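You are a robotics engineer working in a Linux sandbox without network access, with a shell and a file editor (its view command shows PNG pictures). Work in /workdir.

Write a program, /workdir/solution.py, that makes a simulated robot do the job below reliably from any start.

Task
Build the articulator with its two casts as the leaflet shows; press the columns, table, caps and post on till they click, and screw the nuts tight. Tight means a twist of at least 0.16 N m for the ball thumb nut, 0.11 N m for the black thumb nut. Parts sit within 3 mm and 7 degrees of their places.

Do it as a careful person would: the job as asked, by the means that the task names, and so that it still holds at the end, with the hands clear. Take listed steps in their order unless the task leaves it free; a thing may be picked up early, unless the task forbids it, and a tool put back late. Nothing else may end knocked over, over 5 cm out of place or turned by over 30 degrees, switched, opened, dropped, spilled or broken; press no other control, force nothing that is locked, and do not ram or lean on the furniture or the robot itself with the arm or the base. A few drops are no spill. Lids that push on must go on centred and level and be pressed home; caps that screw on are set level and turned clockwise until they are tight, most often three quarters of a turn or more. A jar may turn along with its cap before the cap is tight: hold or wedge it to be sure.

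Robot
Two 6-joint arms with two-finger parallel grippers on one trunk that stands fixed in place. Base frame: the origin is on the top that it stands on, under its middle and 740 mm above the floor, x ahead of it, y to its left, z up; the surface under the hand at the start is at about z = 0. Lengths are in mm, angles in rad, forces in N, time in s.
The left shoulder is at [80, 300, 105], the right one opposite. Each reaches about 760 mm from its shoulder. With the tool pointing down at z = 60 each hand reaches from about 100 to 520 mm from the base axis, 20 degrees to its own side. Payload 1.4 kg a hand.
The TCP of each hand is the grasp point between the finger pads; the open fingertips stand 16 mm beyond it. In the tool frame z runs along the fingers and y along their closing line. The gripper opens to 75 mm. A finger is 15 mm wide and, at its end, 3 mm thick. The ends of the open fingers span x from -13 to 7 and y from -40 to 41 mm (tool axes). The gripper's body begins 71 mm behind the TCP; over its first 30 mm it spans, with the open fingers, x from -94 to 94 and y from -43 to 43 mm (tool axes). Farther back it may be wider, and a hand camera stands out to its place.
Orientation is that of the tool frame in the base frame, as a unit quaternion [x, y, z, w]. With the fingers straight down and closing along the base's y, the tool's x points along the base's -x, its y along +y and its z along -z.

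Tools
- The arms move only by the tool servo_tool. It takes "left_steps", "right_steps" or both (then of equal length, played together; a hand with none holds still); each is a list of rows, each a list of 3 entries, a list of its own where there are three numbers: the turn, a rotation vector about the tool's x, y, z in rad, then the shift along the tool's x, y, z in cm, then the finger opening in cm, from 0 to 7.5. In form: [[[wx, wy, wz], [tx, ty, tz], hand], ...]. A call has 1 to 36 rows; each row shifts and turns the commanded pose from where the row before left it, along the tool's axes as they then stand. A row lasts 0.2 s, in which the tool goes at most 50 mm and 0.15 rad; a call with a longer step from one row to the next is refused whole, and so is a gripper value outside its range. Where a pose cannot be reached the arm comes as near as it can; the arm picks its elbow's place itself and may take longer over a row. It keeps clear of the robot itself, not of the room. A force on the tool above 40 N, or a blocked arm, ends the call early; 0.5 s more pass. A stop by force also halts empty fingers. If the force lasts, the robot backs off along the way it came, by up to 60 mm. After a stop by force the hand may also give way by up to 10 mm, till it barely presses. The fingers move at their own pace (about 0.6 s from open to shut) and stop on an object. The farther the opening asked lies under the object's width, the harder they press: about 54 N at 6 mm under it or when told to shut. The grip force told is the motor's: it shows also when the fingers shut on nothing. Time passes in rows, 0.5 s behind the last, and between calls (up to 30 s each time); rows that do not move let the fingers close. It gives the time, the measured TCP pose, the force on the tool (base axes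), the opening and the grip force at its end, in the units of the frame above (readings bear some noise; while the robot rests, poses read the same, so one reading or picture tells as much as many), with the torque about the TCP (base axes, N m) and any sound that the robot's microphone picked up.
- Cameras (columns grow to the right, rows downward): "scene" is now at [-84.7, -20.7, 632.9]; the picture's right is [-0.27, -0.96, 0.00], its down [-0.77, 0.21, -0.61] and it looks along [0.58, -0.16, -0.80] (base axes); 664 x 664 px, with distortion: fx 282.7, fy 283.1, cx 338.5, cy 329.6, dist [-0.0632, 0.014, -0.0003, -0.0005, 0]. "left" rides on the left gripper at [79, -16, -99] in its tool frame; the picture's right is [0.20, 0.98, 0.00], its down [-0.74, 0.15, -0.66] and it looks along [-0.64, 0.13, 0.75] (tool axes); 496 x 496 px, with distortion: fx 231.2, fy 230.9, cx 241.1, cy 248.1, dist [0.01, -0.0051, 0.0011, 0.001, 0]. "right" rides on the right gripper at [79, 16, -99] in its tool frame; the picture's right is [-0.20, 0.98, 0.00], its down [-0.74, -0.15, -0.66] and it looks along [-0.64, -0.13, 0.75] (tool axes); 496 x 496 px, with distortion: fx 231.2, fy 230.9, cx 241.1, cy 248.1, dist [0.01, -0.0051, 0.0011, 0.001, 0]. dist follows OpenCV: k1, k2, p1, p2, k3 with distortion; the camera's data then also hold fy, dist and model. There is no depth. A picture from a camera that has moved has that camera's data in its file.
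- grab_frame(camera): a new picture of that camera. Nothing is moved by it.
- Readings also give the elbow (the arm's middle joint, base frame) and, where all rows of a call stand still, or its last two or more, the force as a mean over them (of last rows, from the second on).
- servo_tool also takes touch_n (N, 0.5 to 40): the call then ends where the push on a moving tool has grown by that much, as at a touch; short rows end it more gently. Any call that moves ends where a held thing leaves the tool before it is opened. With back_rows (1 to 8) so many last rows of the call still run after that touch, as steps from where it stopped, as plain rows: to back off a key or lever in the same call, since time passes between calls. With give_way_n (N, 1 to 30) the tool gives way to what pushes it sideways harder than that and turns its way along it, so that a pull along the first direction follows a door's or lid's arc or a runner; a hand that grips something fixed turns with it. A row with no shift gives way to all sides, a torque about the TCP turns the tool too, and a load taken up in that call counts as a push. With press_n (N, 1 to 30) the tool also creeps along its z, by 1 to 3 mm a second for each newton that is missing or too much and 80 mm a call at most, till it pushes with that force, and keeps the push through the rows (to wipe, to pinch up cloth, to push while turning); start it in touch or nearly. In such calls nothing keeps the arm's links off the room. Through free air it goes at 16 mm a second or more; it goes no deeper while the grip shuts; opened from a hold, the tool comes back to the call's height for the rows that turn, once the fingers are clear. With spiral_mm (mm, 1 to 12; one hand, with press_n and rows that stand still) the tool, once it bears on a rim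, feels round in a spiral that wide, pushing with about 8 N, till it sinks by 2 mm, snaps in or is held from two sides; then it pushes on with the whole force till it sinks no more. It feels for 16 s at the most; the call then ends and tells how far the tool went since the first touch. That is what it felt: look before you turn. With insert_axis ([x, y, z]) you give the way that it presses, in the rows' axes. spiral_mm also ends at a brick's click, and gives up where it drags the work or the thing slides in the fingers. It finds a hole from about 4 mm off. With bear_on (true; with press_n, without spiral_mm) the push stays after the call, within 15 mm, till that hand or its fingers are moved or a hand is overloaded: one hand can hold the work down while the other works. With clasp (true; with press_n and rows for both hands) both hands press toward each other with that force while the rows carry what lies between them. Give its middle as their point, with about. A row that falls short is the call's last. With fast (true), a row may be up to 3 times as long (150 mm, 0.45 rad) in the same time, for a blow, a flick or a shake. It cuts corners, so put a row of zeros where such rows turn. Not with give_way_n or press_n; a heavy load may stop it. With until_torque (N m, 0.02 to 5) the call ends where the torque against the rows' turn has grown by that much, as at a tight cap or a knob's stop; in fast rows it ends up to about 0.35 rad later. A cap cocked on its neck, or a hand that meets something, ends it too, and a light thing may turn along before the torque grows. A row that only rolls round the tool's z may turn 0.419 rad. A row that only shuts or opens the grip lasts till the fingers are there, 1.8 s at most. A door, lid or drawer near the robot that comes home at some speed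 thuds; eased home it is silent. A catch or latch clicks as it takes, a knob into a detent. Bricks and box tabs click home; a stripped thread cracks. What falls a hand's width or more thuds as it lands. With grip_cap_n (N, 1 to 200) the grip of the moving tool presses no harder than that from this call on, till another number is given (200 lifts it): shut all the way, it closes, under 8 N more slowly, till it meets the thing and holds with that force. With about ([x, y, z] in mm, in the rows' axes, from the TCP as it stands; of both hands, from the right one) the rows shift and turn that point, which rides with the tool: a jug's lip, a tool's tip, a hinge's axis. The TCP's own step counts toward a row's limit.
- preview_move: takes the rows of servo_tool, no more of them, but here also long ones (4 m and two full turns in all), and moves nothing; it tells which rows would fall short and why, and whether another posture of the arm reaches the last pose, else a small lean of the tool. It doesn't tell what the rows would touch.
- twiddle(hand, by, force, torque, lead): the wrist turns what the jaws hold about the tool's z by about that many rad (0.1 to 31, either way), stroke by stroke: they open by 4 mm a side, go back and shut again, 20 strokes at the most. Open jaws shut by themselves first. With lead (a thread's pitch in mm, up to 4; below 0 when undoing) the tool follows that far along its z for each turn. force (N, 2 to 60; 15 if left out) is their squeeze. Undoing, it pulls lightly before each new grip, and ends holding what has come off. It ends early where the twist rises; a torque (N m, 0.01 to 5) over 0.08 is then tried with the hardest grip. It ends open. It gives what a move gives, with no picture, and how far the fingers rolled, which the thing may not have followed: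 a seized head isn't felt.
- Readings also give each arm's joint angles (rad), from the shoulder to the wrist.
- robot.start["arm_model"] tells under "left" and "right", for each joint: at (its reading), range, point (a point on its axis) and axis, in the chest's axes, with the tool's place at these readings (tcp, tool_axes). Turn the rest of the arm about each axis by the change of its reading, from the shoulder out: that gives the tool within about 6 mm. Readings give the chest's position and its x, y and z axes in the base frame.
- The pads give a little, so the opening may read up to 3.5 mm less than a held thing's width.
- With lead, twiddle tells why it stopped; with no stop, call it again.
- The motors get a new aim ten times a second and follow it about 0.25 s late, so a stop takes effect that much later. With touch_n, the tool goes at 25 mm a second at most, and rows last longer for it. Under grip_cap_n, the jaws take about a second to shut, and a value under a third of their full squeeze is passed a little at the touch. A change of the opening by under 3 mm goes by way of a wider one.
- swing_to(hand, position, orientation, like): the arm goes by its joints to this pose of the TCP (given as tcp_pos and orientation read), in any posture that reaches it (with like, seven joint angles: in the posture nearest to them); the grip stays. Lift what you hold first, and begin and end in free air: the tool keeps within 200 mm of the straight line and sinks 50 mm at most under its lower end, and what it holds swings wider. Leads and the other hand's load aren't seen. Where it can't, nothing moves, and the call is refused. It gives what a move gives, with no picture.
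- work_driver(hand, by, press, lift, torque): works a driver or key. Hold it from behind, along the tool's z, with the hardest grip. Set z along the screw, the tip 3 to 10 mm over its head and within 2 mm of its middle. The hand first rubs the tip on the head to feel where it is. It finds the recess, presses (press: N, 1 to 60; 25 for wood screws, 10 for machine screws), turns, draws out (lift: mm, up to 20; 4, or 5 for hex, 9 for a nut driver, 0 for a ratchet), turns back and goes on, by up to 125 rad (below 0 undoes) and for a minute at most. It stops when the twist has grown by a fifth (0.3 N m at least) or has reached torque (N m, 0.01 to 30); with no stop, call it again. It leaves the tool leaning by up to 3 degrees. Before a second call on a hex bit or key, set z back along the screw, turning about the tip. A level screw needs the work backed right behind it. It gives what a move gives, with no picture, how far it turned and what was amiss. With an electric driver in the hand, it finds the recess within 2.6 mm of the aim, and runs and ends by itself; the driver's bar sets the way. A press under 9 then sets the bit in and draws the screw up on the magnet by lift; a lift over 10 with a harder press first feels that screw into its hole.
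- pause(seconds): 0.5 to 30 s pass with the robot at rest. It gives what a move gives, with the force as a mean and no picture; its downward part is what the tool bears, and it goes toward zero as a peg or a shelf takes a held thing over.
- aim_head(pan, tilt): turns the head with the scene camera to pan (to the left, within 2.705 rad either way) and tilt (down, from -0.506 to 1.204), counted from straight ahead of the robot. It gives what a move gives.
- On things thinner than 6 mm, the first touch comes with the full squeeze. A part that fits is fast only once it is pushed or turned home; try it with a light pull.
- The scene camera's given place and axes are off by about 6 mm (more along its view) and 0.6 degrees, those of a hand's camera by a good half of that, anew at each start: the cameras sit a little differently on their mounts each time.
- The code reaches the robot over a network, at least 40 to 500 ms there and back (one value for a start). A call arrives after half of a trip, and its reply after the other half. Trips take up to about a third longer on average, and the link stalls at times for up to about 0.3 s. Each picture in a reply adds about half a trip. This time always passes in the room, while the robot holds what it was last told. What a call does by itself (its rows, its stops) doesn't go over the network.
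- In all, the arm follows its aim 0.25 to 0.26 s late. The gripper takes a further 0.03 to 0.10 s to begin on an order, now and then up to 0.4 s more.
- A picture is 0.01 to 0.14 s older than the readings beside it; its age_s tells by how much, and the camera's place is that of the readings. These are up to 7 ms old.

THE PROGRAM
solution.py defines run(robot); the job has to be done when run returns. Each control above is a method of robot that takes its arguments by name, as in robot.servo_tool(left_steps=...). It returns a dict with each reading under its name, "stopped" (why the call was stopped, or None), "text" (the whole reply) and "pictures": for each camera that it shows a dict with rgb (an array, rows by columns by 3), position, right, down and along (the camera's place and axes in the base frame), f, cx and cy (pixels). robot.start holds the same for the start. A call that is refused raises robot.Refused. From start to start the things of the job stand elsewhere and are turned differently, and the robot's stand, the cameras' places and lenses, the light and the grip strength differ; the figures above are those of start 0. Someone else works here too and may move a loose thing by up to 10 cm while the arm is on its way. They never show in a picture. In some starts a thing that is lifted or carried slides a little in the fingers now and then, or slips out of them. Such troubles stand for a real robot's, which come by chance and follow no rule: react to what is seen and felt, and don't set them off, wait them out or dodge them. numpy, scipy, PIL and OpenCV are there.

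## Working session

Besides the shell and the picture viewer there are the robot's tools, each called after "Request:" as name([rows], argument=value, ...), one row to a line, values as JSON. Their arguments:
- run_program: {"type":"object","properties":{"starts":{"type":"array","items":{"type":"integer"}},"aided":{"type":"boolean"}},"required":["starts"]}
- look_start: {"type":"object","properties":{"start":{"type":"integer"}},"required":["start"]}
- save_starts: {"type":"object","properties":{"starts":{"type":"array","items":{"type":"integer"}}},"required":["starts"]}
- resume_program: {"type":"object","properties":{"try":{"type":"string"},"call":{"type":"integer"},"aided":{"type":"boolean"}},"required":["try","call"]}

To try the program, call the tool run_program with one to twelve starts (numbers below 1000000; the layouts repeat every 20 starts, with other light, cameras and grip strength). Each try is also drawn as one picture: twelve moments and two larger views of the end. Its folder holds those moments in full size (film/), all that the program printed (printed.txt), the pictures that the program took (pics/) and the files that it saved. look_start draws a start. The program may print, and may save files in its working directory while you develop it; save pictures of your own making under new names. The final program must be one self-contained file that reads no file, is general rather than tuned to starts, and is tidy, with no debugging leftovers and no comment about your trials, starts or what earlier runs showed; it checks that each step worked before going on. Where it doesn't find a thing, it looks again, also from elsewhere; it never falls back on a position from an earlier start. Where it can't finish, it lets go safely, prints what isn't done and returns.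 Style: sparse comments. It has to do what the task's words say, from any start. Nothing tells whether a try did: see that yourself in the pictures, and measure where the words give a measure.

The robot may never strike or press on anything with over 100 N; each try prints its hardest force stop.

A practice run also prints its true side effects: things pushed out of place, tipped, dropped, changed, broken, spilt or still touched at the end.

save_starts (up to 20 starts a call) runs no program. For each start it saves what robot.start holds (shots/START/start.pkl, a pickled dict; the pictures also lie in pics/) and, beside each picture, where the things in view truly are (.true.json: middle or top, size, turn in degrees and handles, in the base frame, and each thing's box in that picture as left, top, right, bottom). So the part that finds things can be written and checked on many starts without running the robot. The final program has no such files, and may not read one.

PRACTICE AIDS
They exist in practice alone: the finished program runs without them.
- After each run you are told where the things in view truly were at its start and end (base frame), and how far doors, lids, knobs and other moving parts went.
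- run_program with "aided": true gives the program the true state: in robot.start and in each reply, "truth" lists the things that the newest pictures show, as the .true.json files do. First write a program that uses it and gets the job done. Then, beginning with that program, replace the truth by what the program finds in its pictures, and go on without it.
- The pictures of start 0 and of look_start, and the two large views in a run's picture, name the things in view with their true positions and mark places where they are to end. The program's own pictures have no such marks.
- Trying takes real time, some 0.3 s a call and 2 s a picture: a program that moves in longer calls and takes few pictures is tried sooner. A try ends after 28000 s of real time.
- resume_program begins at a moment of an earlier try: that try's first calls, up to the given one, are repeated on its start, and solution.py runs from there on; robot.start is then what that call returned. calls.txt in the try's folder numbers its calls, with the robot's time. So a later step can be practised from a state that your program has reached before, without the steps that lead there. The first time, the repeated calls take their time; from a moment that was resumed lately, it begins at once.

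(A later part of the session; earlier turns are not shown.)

```bash
cd /workdir && wc -l src/*.py && cat src/a_geom.py src/b_arm.py
```

```text
   315 src/a_geom.py
    56 src/b_arm.py
   105 src/c_cam.py
   172 src/d_parts.py
   214 src/e_world.py
   212 src/f_view.py
   175 src/g_hunt.py
   195 src/h_arms.py
   121 src/i_plan.py
   181 src/j_eyes.py
   453 src/k_job.py
  2199 total
"""Builds the dental articulator of the leaflet.

Every part has a small solid model. The models' edges are fitted to the pictures in one Kalman
filter that also learns how far the arms and cameras lie from their readings.
Lengths are in mm. A part's frame has z up from its foot and x toward the articulator's hinge.
"""
import re
from collections import Counter, namedtuple
from functools import cached_property, lru_cache
from itertools import product

import cv2
import numpy as np
from scipy.spatial import ConvexHull
from scipy.spatial.transform import Rotation

HANDS = ('left', 'right')
UP = np.array([0., 0., 1.])


# ---------------------------------------------------------------- rigid motions

def rot(vector):
    return cv2.Rodrigues(np.asarray(vector, float))[0]


def rotvec(matrix):
    return cv2.Rodrigues(matrix[:3, :3])[0].ravel()


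def cross(a, b):
    return a[..., [1, 2, 0]] * b[..., [2, 0, 1]] - a[..., [2, 0, 1]] * b[..., [1, 2, 0]]


def pose(position=(0, 0, 0), matrix=None):
    T = np.eye(4)
    T[:3, 3] = position
    if matrix is not None:
        T[:3, :3] = matrix
    return T


def flat(x=0., y=0., z=0., yaw=0.):
    return pose((x, y, z), rot(UP * yaw))


def raised(T, height):
    return pose(T[:3, 3] + height * UP, T[:3, :3])


def inv(T):
    return pose(-T[:3, :3].T @ T[:3, 3], T[:3, :3].T)


def carry(T, points):
    return np.asarray(points, float) @ T[:3, :3].T + T[:3, 3]


def nudge(T, step):
    """T shifted by step[:3] and turned about its own origin by step[3:], both in outer axes."""
    return pose(T[:3, 3] + step[:3], rot(step[3:]) @ T[:3, :3])


def between(A, B):
    """The step that nudges A to B."""
    return np.concatenate([B[:3, 3] - A[:3, 3], rotvec(B[:3, :3] @ A[:3, :3].T)])


def skew(v):
    return np.array([[0, -v[2], v[1]], [v[2], 0, -v[0]], [-v[1], v[0], 0]])


def lever(offset):
    """Maps a step of a body about one point to the same step about a point at this offset."""
    A = np.eye(6)
    A[:3, 3:] = -skew(offset)
    return A


def turned(matrix):
    A = np.zeros((6, 6))
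    A[:3, :3] = A[3:, 3:] = matrix[:3, :3]
    return A


def unit(v):
    return v / np.maximum(np.linalg.norm(v, axis=-1, keepdims=True), 1e-9)


def norm(v):
    return float(np.dot(v, v)) ** .5


def angle(a, b):
    return np.arccos(np.clip(a @ b, -1, 1))


def toward(a, b, turn=None):
    """The rotation that takes the direction a to b, or only so far toward it."""
    return rot(unit(cross(a, b) + (0, 1e-7, 0)) * (angle(a, b) if turn is None else turn))


def yaw_of(T):
    return np.arctan2(T[1, 0], T[0, 0])


def tilt_of(T):
    return angle(T[:3, 2], UP)


def heading(vector):
    return np.arctan2(vector[1], vector[0])


def wrap(turn):
    return (turn + np.pi) % (2 * np.pi) - np.pi


# ---------------------------------------------------------------- solid models

def circle(radius, x=0., y=0., n=32):
    a = np.arange(n) * 2 * np.pi / n
    return np.c_[x + radius * np.cos(a), y + radius * np.sin(a)]


def rounded(x0, x1, y0, y1, radius):
    corners = ((x1, y1, -1, -1), (x0, y1, 1, -1), (x0, y0, 1, 1), (x1, y0, -1, 1))
    return np.array([(x + radius * (i + np.cos(a)), y + radius * (j + np.sin(a)))
                     for k, (x, y, i, j) in enumerate(corners)
                     for a in (k + np.linspace(0, 1, 5)) * np.pi / 2])


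def mirrored(half):
    """A counter-clockwise outline from its left half, listed from the rear to the front."""
    return np.array(list(half) + [(x, -y) for x, y in half[::-1] if y], float)


def box(x0, x1, y0, y1, z0, z1):
    return np.array(list(product((x0, x1), (y0, y1), (z0, z1))), float)


def thinned(points, cell):
    return np.unique(np.floor(points / cell), axis=0, return_index=True)[1]


Solid = namedtuple('Solid', 'planes middle radius colour hull pad')


class Shape:
    """Convex solids, and sample points on every edge that a picture could show."""

    def __init__(self, spacing=2.):
        self.spacing, self.solids, self.rows = spacing, [], [np.empty((0, 13))]

    def hull(self, points, colour='black', pad=0.):
        """A convex solid; pad is the room that it wants around it."""
        hull = ConvexHull(points)
        middle = (hull.min_bound + hull.max_bound) / 2
        self.solids.append(Solid(np.unique(np.round(hull.equations, 5), axis=0), middle,
                                 np.linalg.norm(hull.points - middle, axis=1).max(), colour, hull, pad))
        return self

    def edges(self, a, b, n1, n2, sharp):
        """Edges from a to b between faces n1 and n2; blunt ones show only on the outline."""
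        a, b, n1, n2 = np.broadcast_arrays(*map(np.atleast_2d, (a, b, n1, n2)))
        length = np.linalg.norm(b - a, axis=1)
        count = np.ceil(length / self.spacing).astype(int)
        i = np.repeat(np.arange(len(a)), count)
        share = (np.arange(len(i)) - (np.cumsum(count) - count)[i] + 0.5) / count[i]
        self.rows.append(np.c_[a[i] + (b - a)[i] * share[:, None], ((b - a) / count[:, None])[i],
                               n1[i], n2[i], np.broadcast_to(sharp, len(a))[i]])
        return self

    def loft(self, levels, colour, rims=None):
        """A solid through outlines [(z, polygon)]; rims lists the outlines that show as edges."""
        V = np.array([np.c_[p, np.full(len(p), z)] for z, p in levels])
        ahead = np.roll(V, -1, axis=1)
        faces = unit(cross(ahead[:-1] - V[:-1] + ahead[1:] - V[1:], V[1:] - V[:-1]))
        ends = np.broadcast_to(UP, (1,) + V.shape[1:])
        stack = np.concatenate([-ends, faces, ends])
        for k in range(len(V)):
            if rims is None or k in rims:
                self.edges(V[k], ahead[k], stack[k], stack[k + 1], True)
            elif 0 < k < len(V) - 1 or k == len(V) - 1:
                self.edges(V[k], ahead[k], stack[k], stack[k + 1], False)
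        for k, side in enumerate(faces):
            self.edges(V[k], V[k + 1], np.roll(side, 1, axis=0), side, False)
        return self.hull(V.reshape(-1, 3), colour)

    def prism(self, outline, z0, z1, colour, rims=None):
        return self.loft([(z0, outline), (z1, outline)], colour, rims)

    def lathe(self, profile, colour, x=0., y=0., rims=None):
        n = 32 if max(r for r, _ in profile) > 5 else 16
        return self.loft([(z, circle(r, x, y, n)) for r, z in profile], colour, rims)

    def rod(self, radius, z0, z1, colour, x=0., y=0., rims=None):
        return self.lathe([(radius, z0), (radius, z1)], colour, x, y, rims)

    def peg(self, radius, z0, z1, x=0., y=0., colour='steel', nose=3.):
        return self.lathe([(radius, z0), (radius, z1 - nose), (radius * .5, z1)], colour, x, y, rims=())

    def hole(self, radius, heights, x=0., y=0.):
        """Circles on upper faces, or at z = 0 on the underside."""
        for z in heights:
            rim = circle(radius, x, y, 16 if radius < 6 else 40)
            rim, normal = np.c_[rim, np.full(len(rim), z)], UP if z else -UP
            self.edges(rim, np.roll(rim, -1, axis=0), normal, normal, True)
        return self

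    def done(self):
        rows = np.concatenate(self.rows)
        self.point, self.step, self.n1, self.n2 = (rows[:, i:i + 3] for i in (0, 3, 6, 9))
        self.sharp = rows[:, 12] > 0
        self.corners = np.concatenate([s.hull.points for s in self.solids])
        self.low, self.high = self.corners.min(0), self.corners.max(0)
        self.middle, self.colours = (self.low + self.high) / 2, sorted({s.colour for s in self.solids})
        self.radius = np.linalg.norm(self.corners - self.middle, axis=1).max()
        self.reversal = pose(2 * max(self.solids, key=lambda s: s.hull.volume).middle[2] * UP, rot((np.pi, 0, 0)))
        return self

    @cached_property
    def skin(self):
        """Points all over the surface, their normals and their colours."""
        found, chance = [], np.random.default_rng(0)
        for k, solid in enumerate(self.solids):
            a, b, c = solid.hull.points[solid.hull.simplices].transpose(1, 0, 2)
            area = np.linalg.norm(cross(b - a, c - a), axis=1) / 2
            i = chance.choice(len(area), int(area.sum() / self.spacing ** 2) + 8, p=area / area.sum())
            u, v, w = chance.dirichlet(np.ones(3), len(i)).T[..., None]
            found.append(np.c_[u * a[i] + v * b[i] + w * c[i], solid.hull.equations[i, :3], np.full(len(i), k)])
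        found = np.concatenate(found)
        for solid in self.solids:
            found = found[((found[:, :3] + .3 * found[:, 3:6]) @ solid.planes[:, :3].T + solid.planes[:, 3]).max(1) > 0]
        found = found[thinned(found[:, :3], 2 * self.spacing)]
        return found[:, :3], found[:, 3:6], np.array([s.colour for s in self.solids])[found[:, 6].astype(int)]

    @cached_property
    def colour(self):
        """The colour that shows most from above."""
        colours, counts = np.unique(self.skin[2][self.skin[1][:, 2] > -.5], return_counts=True)
        return colours[counts.argmax()]

    @cached_property
    def outermost(self):
        return self.corners[ConvexHull(self.corners).vertices]

    @cached_property
    def cloud(self):
        points = np.r_[self.corners, self.point, self.skin[0]]
        return points[thinned(points, 2 * self.spacing)]

    @cached_property
    def centre(self):
        """The centre of mass."""
        corners = np.concatenate([np.insert(s.hull.points[s.hull.simplices], 0, s.hull.points.mean(0), axis=1) for s in self.solids])
        return np.average(corners.mean(1), axis=0, weights=abs(np.linalg.det(corners[:, 1:] - corners[:, :1])))

    @cached_property
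    def footings(self):
        """The upward directions, in the shape's frame, in which it can rest on level ground."""
        planes = np.unique(np.round(ConvexHull(self.corners).equations, 4), axis=0)
        height = -planes[:, :3] @ self.centre - planes[:, 3]
        feet = self.centre + height[:, None] * planes[:, :3]
        return -unit(planes[((feet @ planes[:, :3].T + planes[:, 3]).max(1) < .02) & (height < 40), :3])

    def settle(self, up):
        """The footing to which the shape tips when it is let go with this direction upward."""
        arms = self.corners - self.centre
        for _ in range(60):
            foot = arms[(arms @ up).argmin()]
            up = unit(up + .04 * unit(foot - (foot @ up) * up))
        return self.footings[(self.footings @ up).argmax()]

    def lying(self, matrix):
        """The pose with these axes in which the shape touches z = 0 with its middle over the origin."""
        return pose(-(matrix @ self.middle) * (1, 1, 0) - (self.corners @ matrix[2]).min() * UP, matrix)

    def showing(self, eye):
        """Indices of the samples that lie on an edge as seen from eye."""
        view = unit(eye - self.point)
        a, b = (self.n1 * view).sum(1), (self.n2 * view).sum(1)
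        return np.flatnonzero((a * b < 0) | (self.sharp & (a > .1) & (b > .1)))

    def hides(self, eye, points, margin=-0.25):
        return self.sight(eye, points, margin) < 1

    def sight(self, eye, points, margin):
        """Which share of the way from eye to each point is free of the shape."""
        free, ray = np.ones(len(points)), points - eye
        way = unit(ray)

        def near(index, middle, radius):
            along = way[index] @ (middle - eye)
            return index[(middle - eye) @ (middle - eye) - along ** 2 < (radius + max(margin, 0)) ** 2]

        close = near(np.arange(len(points)), self.middle, self.radius)
        for planes, middle, radius, *_ in self.solids if len(close) else ():
            i = near(close, middle, radius)
            if len(i):
                rate = ray[i] @ planes[:, :3].T
                t = (margin - planes[:, :3] @ eye - planes[:, 3]) / np.where(abs(rate) < 1e-9, 1e-9, rate)
                enter = np.where(rate < -1e-9, t, 0).max(1)
                free[i] = np.where((enter > 0) & (enter < np.minimum(np.where(rate >= -1e-9, t, 1).min(1), free[i])), enter, free[i])
        return free

    def distance(self, points, reach=25.):
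        """A lower bound of the points' least distance from the padded shape."""
        least = reach
        points = points[((points > self.low - reach - 10) & (points < self.high + reach + 10)).all(1)]
        for solid in self.solids if len(points) else ():
            near = points[((points - solid.middle) ** 2).sum(1) < (solid.radius + solid.pad + max(least, 0)) ** 2]
            if len(near):
                least = min(least, (near @ solid.planes[:, :3].T + solid.planes[:, 3]).max(1).min() - solid.pad)
        return least

# ---------------------------------------------------------------- arm kinematics

class Chain:
    """The six turning joints of one arm."""
    JOINTS = [0, 1, 3, 4, 5, 6]
    MASSES = np.array([1.4, 1., .8, .8]) * (np.arange(6)[:, None] <= (1, 2, 3, 5))

    def __init__(self, model, chest):
        self.at, self.range, self.point, axis = (np.array(model[k], float)[self.JOINTS]
                                                 for k in ('at', 'range', 'point', 'axis'))
        self.axis, self.point = unit(axis), self.point + chest
        u, _, v = np.linalg.svd(np.array(model['tool_axes'], float).T)
        self.tool = pose(np.array(model['tcp']) + chest, u @ v)
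        self.twist = np.zeros((6, 4, 4))
        self.twist[:, :3, :3], self.twist[:, :3, 3] = [skew(a) for a in self.axis], cross(self.point, self.axis)

    def forward(self, q):
        """The tool's pose, its Jacobian, and a point on each joint's axis."""
        turn = (q - self.at)[:, None, None]
        links = np.eye(4) + np.sin(turn) * self.twist + (1 - np.cos(turn)) * (self.twist @ self.twist)
        for i in range(1, 6):
            links[i] = links[i - 1] @ links[i]
        axes = (links[:, :3, :3] @ self.axis[:, :, None])[..., 0]
        points = (links[:, :3, :3] @ self.point[:, :, None])[..., 0] + links[:, :3, 3]
        T = links[5] @ self.tool
        return T, np.concatenate([cross(axes, T[:3, 3] - points).T, axes.T]), points

    def solve(self, T, q=None):
        """Joint angles for the pose, or None where the arm is too short."""
        if q is None:
            q = np.array([0, .3, 1.6, 1., np.pi / 2, 0])
            out = carry(T, (-43, 0, -167)) - self.point[0]
            q[0] = np.arctan2(out[1], out[0]) * self.axis[0, 2]
            now, J, _ = self.forward(q)
            x = T[:3, 0] - J[3:, 5] * (J[3:, 5] @ T[:3, 0])
            q[5] = np.arctan2(cross(now[:3, 0], x) @ J[3:, 5], now[:3, 0] @ x)
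        for _ in range(16):
            now, J, _ = self.forward(q)
            error = between(now, T)
            if norm(error[:3]) < .02 and norm(error[3:]) < 1e-4:
                return q if q[2] > .3 else None
            step = np.linalg.solve(J + 1e-6 * np.eye(6), error)
            if q[2] < .1:
                break
            q = q + step * min(1, .5 / abs(step).max())
        return None

    def room(self, q):
        return min((q - self.range[:, 0]).min(), (self.range[:, 1] - q).min())

    def weight(self, q):
        """Roughly the torque of gravity on each joint, in N m."""
        T, J, points = self.forward(q)
        centres = np.array([(points[1] + points[2]) / 2, (points[2] + points[3]) / 2, points[4], carry(T, (-43, 0, -90))])
        return (cross(self.MASSES @ centres - self.MASSES.sum(1)[:, None] * points, UP) * J[3:].T).sum(1) * -.0098
```

```bash
cd /workdir && cat src/h_arms.py src/e_world.py
```

```text
# ---------------------------------------------------------------- moving

DOWN = np.diag([-1., 1., -1.])
MAST = (np.zeros(3), np.array([-30., 0, 600]), 45)


class Trouble(Exception):
    """A step did not work."""


class Defeat(Exception):
    """The job cannot go on."""


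def pointing(yaw, pitch):
    """Tool axes with the fingers pitched forward from straight down."""
    return rot(UP * yaw) @ rot((0, -pitch, 0)) @ DOWN


def above(world, hand, T, height, near=None, lean=1., room=.04):
    """The joint readings for a pose over T that leans forward as little as the arm needs; None out of reach."""
    pitch, side = 0., cross(unit((T[:3, 3] - world.chains[hand].point[0]) * (1, 1, 0)), UP)
    while pitch < lean:
        q = world.joints(hand, nudge(T, np.r_[height * UP, pitch * side]), near)
        if world.room(hand, q) > room:
            return q
        pitch += min(room + .003 - world.room(hand, q), .06)
    return None


def from_rod(points, rod):
    a, b, radius = rod
    share = np.clip((points - a) @ (b - a) / ((b - a) @ (b - a)), 0, 1)
    return np.linalg.norm(points - a - share[:, None] * (b - a), axis=1).min(initial=1e3) - radius


class Space:
    """What a hand and its load have to keep clear of: the things, the robot, and all that lies behind the board."""
    FAR = 30.

    def __init__(self, world, hand, gap, load=None, without=(), alone=False, floor=0.):
        self.world, self.hand, self.floor, self.stride = world, hand, floor, 24 if load else 40
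        self.bodies = [(hand_shape(hand, round(gap)), np.eye(4))]
        if load:
            self.bodies.append((world.shape(load), world.relative(load, hand)[0]))
        self.corners = np.concatenate([carry(T, shape.cloud[::3]) for shape, T in self.bodies[1:]] + [self.bodies[0][0].corners])
        names = dict.fromkeys(world.things() + world.family('base') * bool(world.nodes['base'].parent))
        self.things = [(world.shape(n), world.at(n)) for n in names if n not in ('board', load, *without)]
        self.cloud = np.concatenate([np.empty((0, 3))] + [carry(T, shape.cloud) for shape, T in self.things])
        self.sparse = self.cloud[thinned(self.cloud, 12)]
        other = HANDS[hand == 'left']
        limbs = world.rods(other) + [(*carry(world.at(other), [(0, 0, -30), (0, 0, -110)]), 100)]
        self.rods = [MAST, (*limbs[0][:2], 90)] + limbs * (not alone)
        self.board = world.at('board') if world.known('board') else None

    def clearance(self, q):
        T, joints = self.world.tool(self.hand, q)
        corners = carry(T, self.corners)
        own = [(joints[0] - 60 * UP, joints[1], 55), (joints[1], joints[2], 53)]
        least = min(from_rod(corners, rod) for rod in self.rods + own)
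        for a, b in ((2, 3), (3, 5)):
            least = min(least, from_rod(self.sparse, (joints[a], joints[b], 50)))
        if self.board is not None:
            local = carry(inv(self.board), corners)
            ground = BOARD.low[2] * (abs(local[:, :2]) > BOARD.high[:2] + 4).any(1)
            least = min(least, (local[:, 2] - ground).min() - self.floor, BACK - (local[:, 0] * np.sign(self.board[0, 0])).max())
        for shape, local in self.bodies:
            least = shape.distance(carry(inv(T @ local), self.cloud), min(least, self.FAR))
        for shape, place in self.things if least < 6 else ():
            least = shape.distance(carry(inv(place), corners), least)
        return least

    def walk(self, nodes, ends, margin):
        """Joint readings along straight legs with their clearances; None if they come too near something."""
        path, first, last = [(nodes[0], ends[0])], *(self.world.tool(self.hand, q)[0][:3, 3] for q in (nodes[0], nodes[-1]))
        for a, b in zip(nodes, nodes[1:]):
            done = 0
            while done < 1:
                T, J, _ = self.world.chains[self.hand].forward(path[-1][0])
                rate = J @ (b - a)
                step = np.clip(4 + 1.2 * path[-1][1], 6, self.stride)
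                done = min(1, done + 1 / max(norm(rate[:3]) / step, norm(rate[3:]) / min(step / 120, .135), 1e-6))
                q = a + (b - a) * done
                here, clear = self.world.tool(self.hand, q)[0][:3, 3], self.clearance(q)
                if clear < min(margin, ends[0] - 1 + .15 * norm(here - first), ends[1] - 1 + .15 * norm(here - last)):
                    return None
                path.append((q, clear))
        return [q for q, _ in path[1:]]

    def route(self, start, goal):
        """A free way between two postures: straight, else over raised poses, else by chance."""
        world, hand, chance = self.world, self.hand, np.random.default_rng(0)
        ends, heights = [self.clearance(q) for q in (start, goal)], (0, 25, 50, 90, 140)
        out, back = ([[]] + [[above(world, hand, world.tool(hand, q)[0], h, q) for h in sorted({25, top})] for top in heights[1:]]
                     for q in (start, goal))
        plain, wild = [out[i] + back[k][::-1] for i, k in sorted(product(range(5), repeat=2), key=sum)], []
        for _ in range(60):
            jitter = [q + chance.normal(size=6) * (.15, .25, .25, .3, .1, .2) - .25 * np.eye(6)[1] for q in (start, goal)]
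            wild.append(out[chance.integers(2)] + jitter + back[chance.integers(2)])
        for ways, margin in ((plain, 14), (plain, 8), (wild, 8), (plain, 3), (wild, 3)):
            for vias in ways:
                path = all(world.room(hand, q) > .03 for q in vias) and self.walk([start, *vias, goal], ends, margin)
                if path:
                    return path
        raise Trouble(f'no free way for the {hand} hand')


class Arms:
    """Moves the hands to true poses, and keeps track of the commanded ones, of their loads and of what is heard."""

    def __init__(self, robot, world):
        self.robot, self.world, self.aim, self.heard = robot, world, dict(world.read), []
        self.opening, self.load, self.fallen = dict.fromkeys(HANDS, 75.), dict.fromkeys(HANDS), set()

    def listen(self, reply):
        self.heard += re.findall('snap|click|pop|crack', str(reply.get('heard', '')))
        return reply

    def clicked(self):
        return self.heard[-1:] in (['snap'], ['click'])

    def play(self, hand, path, free=True, **options):
        """Runs rows through a list of joint readings and openings. In free air, later moves make up for the lag."""
        world, aim, rows, pace = self.world, self.aim[hand], [], 2 if options.get('fast') else 1
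        for goal in path:
            if np.isscalar(goal):
                self.opening[hand] = float(np.clip(goal, 0, 75))
            T = aim if np.isscalar(goal) else world.chains[hand].forward(goal)[0]
            step, aim = (inv(aim) @ T).round(9), T
            count = int(max(norm(step[:3, 3]) / 49, norm(rotvec(step)) / .148) / pace) + 1
            turn, shift = rotvec(step) / count, step[:3, 3] / count / 10
            rows += [[turn.tolist(), (rot(-turn * k) @ shift).tolist(), self.opening[hand] / 10] for k in range(count)]
        for i in range(0, len(rows), 36):
            reply = dict(self.listen(self.robot.servo_tool(**{hand + '_steps': rows[i:i + 36]}, **options)))
            world.sense(reply)
            reply['stopped'] = reply['stopped'] or 'out of reach' * ('out of reach' in reply['text'])
            if reply['stopped']:
                break
        lag = between(aim, world.read[hand])
        if not reply['stopped']:
            lag *= .6 * free * 4 / max(norm(lag[:3]), 4)
        elif "on the row's line" in reply['stopped']:
            lag *= (0, 0, 1, 0, 0, 0)
        self.aim[hand] = nudge(aim, lag)
        if self.load[hand] and world.gap[hand] < 3:
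            name, self.load[hand] = self.load[hand], None
            world.forget(name)
            self.fallen.add(name)
            raise Trouble(f'the {name} slipped out of the {hand} hand')
        return reply

    def line(self, hand, *goals, step=12., **options):
        """Goes along straight lines from the commanded pose through true poses; a number among them is a new opening."""
        world, path = self.world, []
        q = world.chains[hand].solve(self.aim[hand], world.q[hand])
        q = world.q[hand] if q is None else q
        start = world.tool(hand, q)[0]
        for goal in goals:
            if np.isscalar(goal):
                path.append(goal)
                continue
            way = between(start, goal)
            count = int(max(norm(way[:3]), 130 * norm(way[3:])) / step) + 1
            for k in range(count):
                q = above(world, hand, nudge(start, way * (k + 1) / count), 0, q, .12, .005)
                if q is None:
                    raise Trouble(f'out of reach of the {hand} hand')
                path.append(q)
            start = goal
        return self.play(hand, path, **options)

    def lift(self, hand, height, *first):
        q = above(self.world, hand, self.world.at(hand), height, self.world.q[hand])
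        if q is not None or first:
            self.line(hand, *first, self.world.at(hand) if q is None else self.world.tool(hand, q)[0], step=8)

    def travel(self, hand, goal, opening=None, floor=0.):
        """Goes round whatever is in the way to the joint readings goal."""
        if goal is None:
            raise Trouble(f'out of reach of the {hand} hand')
        if opening is not None and not self.load[hand]:
            self.opening[hand] = float(opening)
        for _ in range(3):
            space = Space(self.world, hand, max(self.world.gap[hand], self.opening[hand]), self.load[hand], floor=floor)
            if not self.play(hand, space.route(self.world.q[hand], goal))['stopped']:
                return
        raise Trouble(f'the {hand} hand is blocked')

    def park(self, hand, floor=0.):
        """Draws a hand back to its own side."""
        goal = np.array([-.35, -.15, 1.6, 1.3, np.pi / 2, 0])
        if abs(self.world.q[hand] - goal).max() > .1:
            self.travel(hand, goal, floor=floor)


# ---------------------------------------------------------------- the filter

def spread(shift, lift, tip, twist):
    """Standard deviations of a pose step: sideways, up, tipping and about the upright."""
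    return np.array([shift, shift, lift, tip, tip, twist], float)


class Node:
    """A pose in the frame of a parent, with six error states from index on."""

    def __init__(self, name, index, shape=None):
        self.name, self.shape, self.states = name, shape, slice(index, index + 6)
        self.parent, self.local, self.known = None, np.eye(4), False


class World:
    """Where the things, hands and cameras truly are, with one covariance over all of it."""
    PLAY = np.array([.002, .002, .0025, .003, .003, .003])

    def __init__(self, start, shapes):
        names = list(shapes) + ['scene'] + [hand + end for hand in HANDS for end in (' camera', ' foot')]
        self.nodes = {name: Node(name, 6 * i, shapes.get(name)) for i, name in enumerate(names)}
        self.errors = {hand: slice(6 * len(names) + 18 * i, 6 * len(names) + 18 * i + 18) for i, hand in enumerate(HANDS)}
        self.size = 6 * len(names) + 36
        self.cover = np.zeros((self.size, self.size))
        self.chains = {hand: Chain(start['arm_model'][hand], np.array(start['chest position'])) for hand in HANDS}
        self.joint_errors = {hand: np.zeros((3, 6)) for hand in HANDS}
        self.q, self.read, self.gap, self.mounts, self.located = {}, {}, {}, {}, {}
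        self.tried = {hand: [] for hand in HANDS}
        self.sense(start)
        for hand in HANDS:
            self.joint_errors[hand][1, 3] = .005
            self.loosen(hand + ' foot', (8, 4, 3, .008, .014, 0), self.chains[hand].point[1])
            sigma = np.r_[.012, .018, .02, .038, .03, .04, 0, .0007, .0015, .006, .005, 0, self.PLAY]
            self.cover[self.errors[hand], self.errors[hand]] = np.diag(sigma ** 2)
            self.mounts[hand] = inv(self.read[hand]) @ Picture(start['pictures'][hand]).told
            self.put(hand + ' camera', hand, self.mounts[hand], (3.2, 2.2, 3.4, .005, .005, .005))

    def sense(self, reply):
        for hand in HANDS:
            self.q.setdefault(hand, np.array(reply[hand + '_joint angles'])[Chain.JOINTS])
            T = pose(reply[hand + '_tcp_pos'], Rotation.from_quat(reply[hand + '_orientation']).as_matrix())
            self.follow(hand, T, np.array(reply[hand + '_joint angles'])[Chain.JOINTS])
            self.gap[hand] = reply[hand + '_finger_gap']

    def follow(self, hand, T, q):
        """Takes in a read pose. What the joints err beyond offset and sag fades as they travel."""
        exact = self.chains[hand].solve(T, q)
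        q = exact if exact is not None and abs(exact - q).max() < .1 else q
        travel = abs(q - self.q[hand])
        keep = np.exp(-travel / .4 - travel.max() / .6 - .05 * (travel.max() > .002))
        play = np.arange(self.errors[hand].stop - 6, self.errors[hand].stop)
        self.joint_errors[hand] = self.joint_errors[hand] * [np.ones(6), np.ones(6), keep]
        self.cover[play] *= keep[:, None]
        self.cover[:, play] *= keep
        self.cover[play, play] += self.PLAY ** 2 * (1 - keep ** 2)
        self.read[hand], self.q[hand], self.located = T, q, {}

    def joints(self, hand, T, near=None):
        """The joint readings at which the hand truly has the pose T; None out of reach."""
        q = self.chains[hand].solve(inv(self.nodes[hand + ' foot'].local) @ T, near)
        return None if q is None else q - self.slack(hand, q - self.joint_errors[hand][0])

    def room(self, hand, q):
        """How far the joints are from their ends, both as read and in truth."""
        return -1. if q is None else self.chains[hand].room(np.array([q, q + self.joint_errors[hand][0]]))

    def tool(self, hand, q):
        """The true pose of the hand at the joint readings q, and its joints' places."""
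        foot = self.nodes[hand + ' foot'].local
        T, _, joints = self.chains[hand].forward(q + self.slack(hand, q))
        return foot @ T, carry(foot, joints)

    def slack(self, hand, q):
        """How far the joints truly stand from the readings q."""
        offset, sag, play = self.joint_errors[hand]
        return offset + sag * self.chains[hand].weight(q) + play * np.exp(-abs(q - self.q[hand]).max() / .4)

    def at(self, name):
        return self.locate(name)[0]

    def locate(self, name):
        """The pose in the base frame and its Jacobian over the states."""
        if name not in self.located:
            self.located[name] = self.work_out(name)
        return self.located[name]

    def work_out(self, name):
        J = np.zeros((6, self.size))
        if name is None:
            return np.eye(4), J
        if name in HANDS:
            q, chain = self.q[name], self.chains[name]
            T, Jq, _ = chain.forward(q + self.slack(name, q))
            foot, J = self.locate(name + ' foot')
            J = lever(foot[:3, :3] @ T[:3, 3]) @ J
            J[:, self.errors[name]] = turned(foot) @ np.c_[Jq, Jq * chain.weight(q), Jq]
            return foot @ T, J
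        node = self.nodes[name]
        parent, J = self.locate(node.parent)
        T = parent @ node.local
        J = lever(T[:3, 3] - parent[:3, 3]) @ J
        J[:, node.states] = turned(parent)
        return T, J

    def relative(self, name, parent):
        (T, J), (P, Jp) = self.locate(name), self.locate(parent)
        return inv(P) @ T, turned(P).T @ (J - lever(T[:3, 3] - P[:3, 3]) @ Jp)

    def doubt(self, name, parent):
        J = self.relative(name, parent)[1]
        return np.sqrt(np.maximum(((J @ self.cover) * J).sum(1), 0))

    def put(self, name, parent, local, sigma):
        node = self.nodes[name]
        node.parent, node.local, node.known, self.located = parent, local, True, {}
        self.cover[node.states] = self.cover[:, node.states] = 0
        self.loosen(name, sigma)

    def forget(self, name):
        """Marks a thing as missing; it keeps its last place as a hint."""
        self.attach(name, 'board')
        self.nodes[name].known = False

    def sink(self, name, depth):
        self.nodes[name].local, self.located = raised(self.nodes[name].local, -depth), {}

    def flip(self, name):
        node = self.nodes[name]
        A = lever(node.local[:3, :3] @ node.shape.reversal[:3, 3])
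        node.local, self.located = node.local @ node.shape.reversal, {}
        self.cover[node.states] = A @ self.cover[node.states]
        self.cover[:, node.states] = self.cover[:, node.states] @ A.T

    def swap(self, one, other):
        a, b, order = self.nodes[one], self.nodes[other], np.arange(self.size)
        (a.parent, a.local, a.known), (b.parent, b.local, b.known) = (b.parent, b.local, b.known), (a.parent, a.local, a.known)
        order[np.r_[a.states, b.states]] = np.r_[b.states, a.states]
        self.cover, self.located = self.cover[np.ix_(order, order)], {}

    def loosen(self, name, sigma, about=(0, 0, 0), axes=np.eye(3)):
        node = self.nodes[name]
        A = lever(-node.local[:3, :3] @ np.asarray(about, float)) @ turned(axes)
        self.cover[node.states, node.states] += A @ np.diag(np.square(sigma)) @ A.T

    def loosen_alone(self, name, sigma):
        """Loosens a thing without what lies on it."""
        children = [n for n, node in self.nodes.items() if node.parent == name]
        for child in children:
            self.attach(child, None)
        self.loosen(name, sigma)
        for child in children:
            self.attach(child, name)

    def attach(self, name, parent):
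        node = self.nodes[name]
        node.local, J = self.relative(name, parent)
        node.parent, self.located = parent, {}
        self.cover[node.states] = J @ self.cover
        self.cover[:, node.states] = self.cover @ J.T

    def expect(self, name, parent, local, sigma, about=(0, 0, 0)):
        """Takes in that name lies about there in the parent's frame."""
        now, J = self.relative(name, parent)
        A = lever(now[:3, :3] @ about)
        J = A @ J
        gain = self.cover @ J.T @ np.linalg.inv(J @ self.cover @ J.T + np.diag(np.square(sigma)))
        self.apply(gain @ A @ between(now, local))
        self.cover = self.cover - gain @ J @ self.cover

    def apply(self, step):
        self.located = {}
        for node in self.nodes.values():
            node.local = nudge(node.local, step[node.states])
        for hand in HANDS:
            self.joint_errors[hand] = self.joint_errors[hand] + step[self.errors[hand]].reshape(3, 6)

    def save(self):
        return [(n.parent, n.local, n.known) for n in self.nodes.values()], dict(self.joint_errors), self.cover.copy()

    def restore(self, saved):
        for node, state in zip(self.nodes.values(), saved[0]):
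            node.parent, node.local, node.known = state
        self.joint_errors, self.cover, self.located = dict(saved[1]), saved[2].copy(), {}

    def things(self):
        return [name for name, node in self.nodes.items() if node.shape and self.known(name)]

    def known(self, name):
        return name not in self.nodes or (self.nodes[name].known and self.known(self.nodes[name].parent))

    def root(self, name):
        """The loose thing that name is a part of, or lies on."""
        parent = self.nodes[name].parent if name in self.nodes else None
        return self.root(parent) if parent in SHAPES and parent != 'board' else name

    def family(self, name):
        return [name] + [kin for n, node in self.nodes.items() if node.parent == name and node.known and node.shape for kin in self.family(n)]

    def shape(self, name):
        return hand_shape(name, round(self.gap[name])) if name in HANDS else self.nodes[name].shape

    def rods(self, hand, q=None):
        """The arm's links, each as two ends and a radius."""
        p = self.tool(hand, self.q[hand] if q is None else q)[1]
        return [(p[0] - 60 * UP, p[1], 50), (p[1], p[2], 45), (p[2], p[3], 45), (p[3], p[5], 42)]

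    def limbs(self, hand):
        shape, ball = Shape(8), unit(np.r_[box(-1, 1, -1, 1, -1, 1), np.eye(3), -np.eye(3)])
        for a, b, radius in self.rods(hand):
            shape.hull(np.r_[a + (radius + 12) * ball, b + (radius + 12) * ball])
        return shape.done()
```

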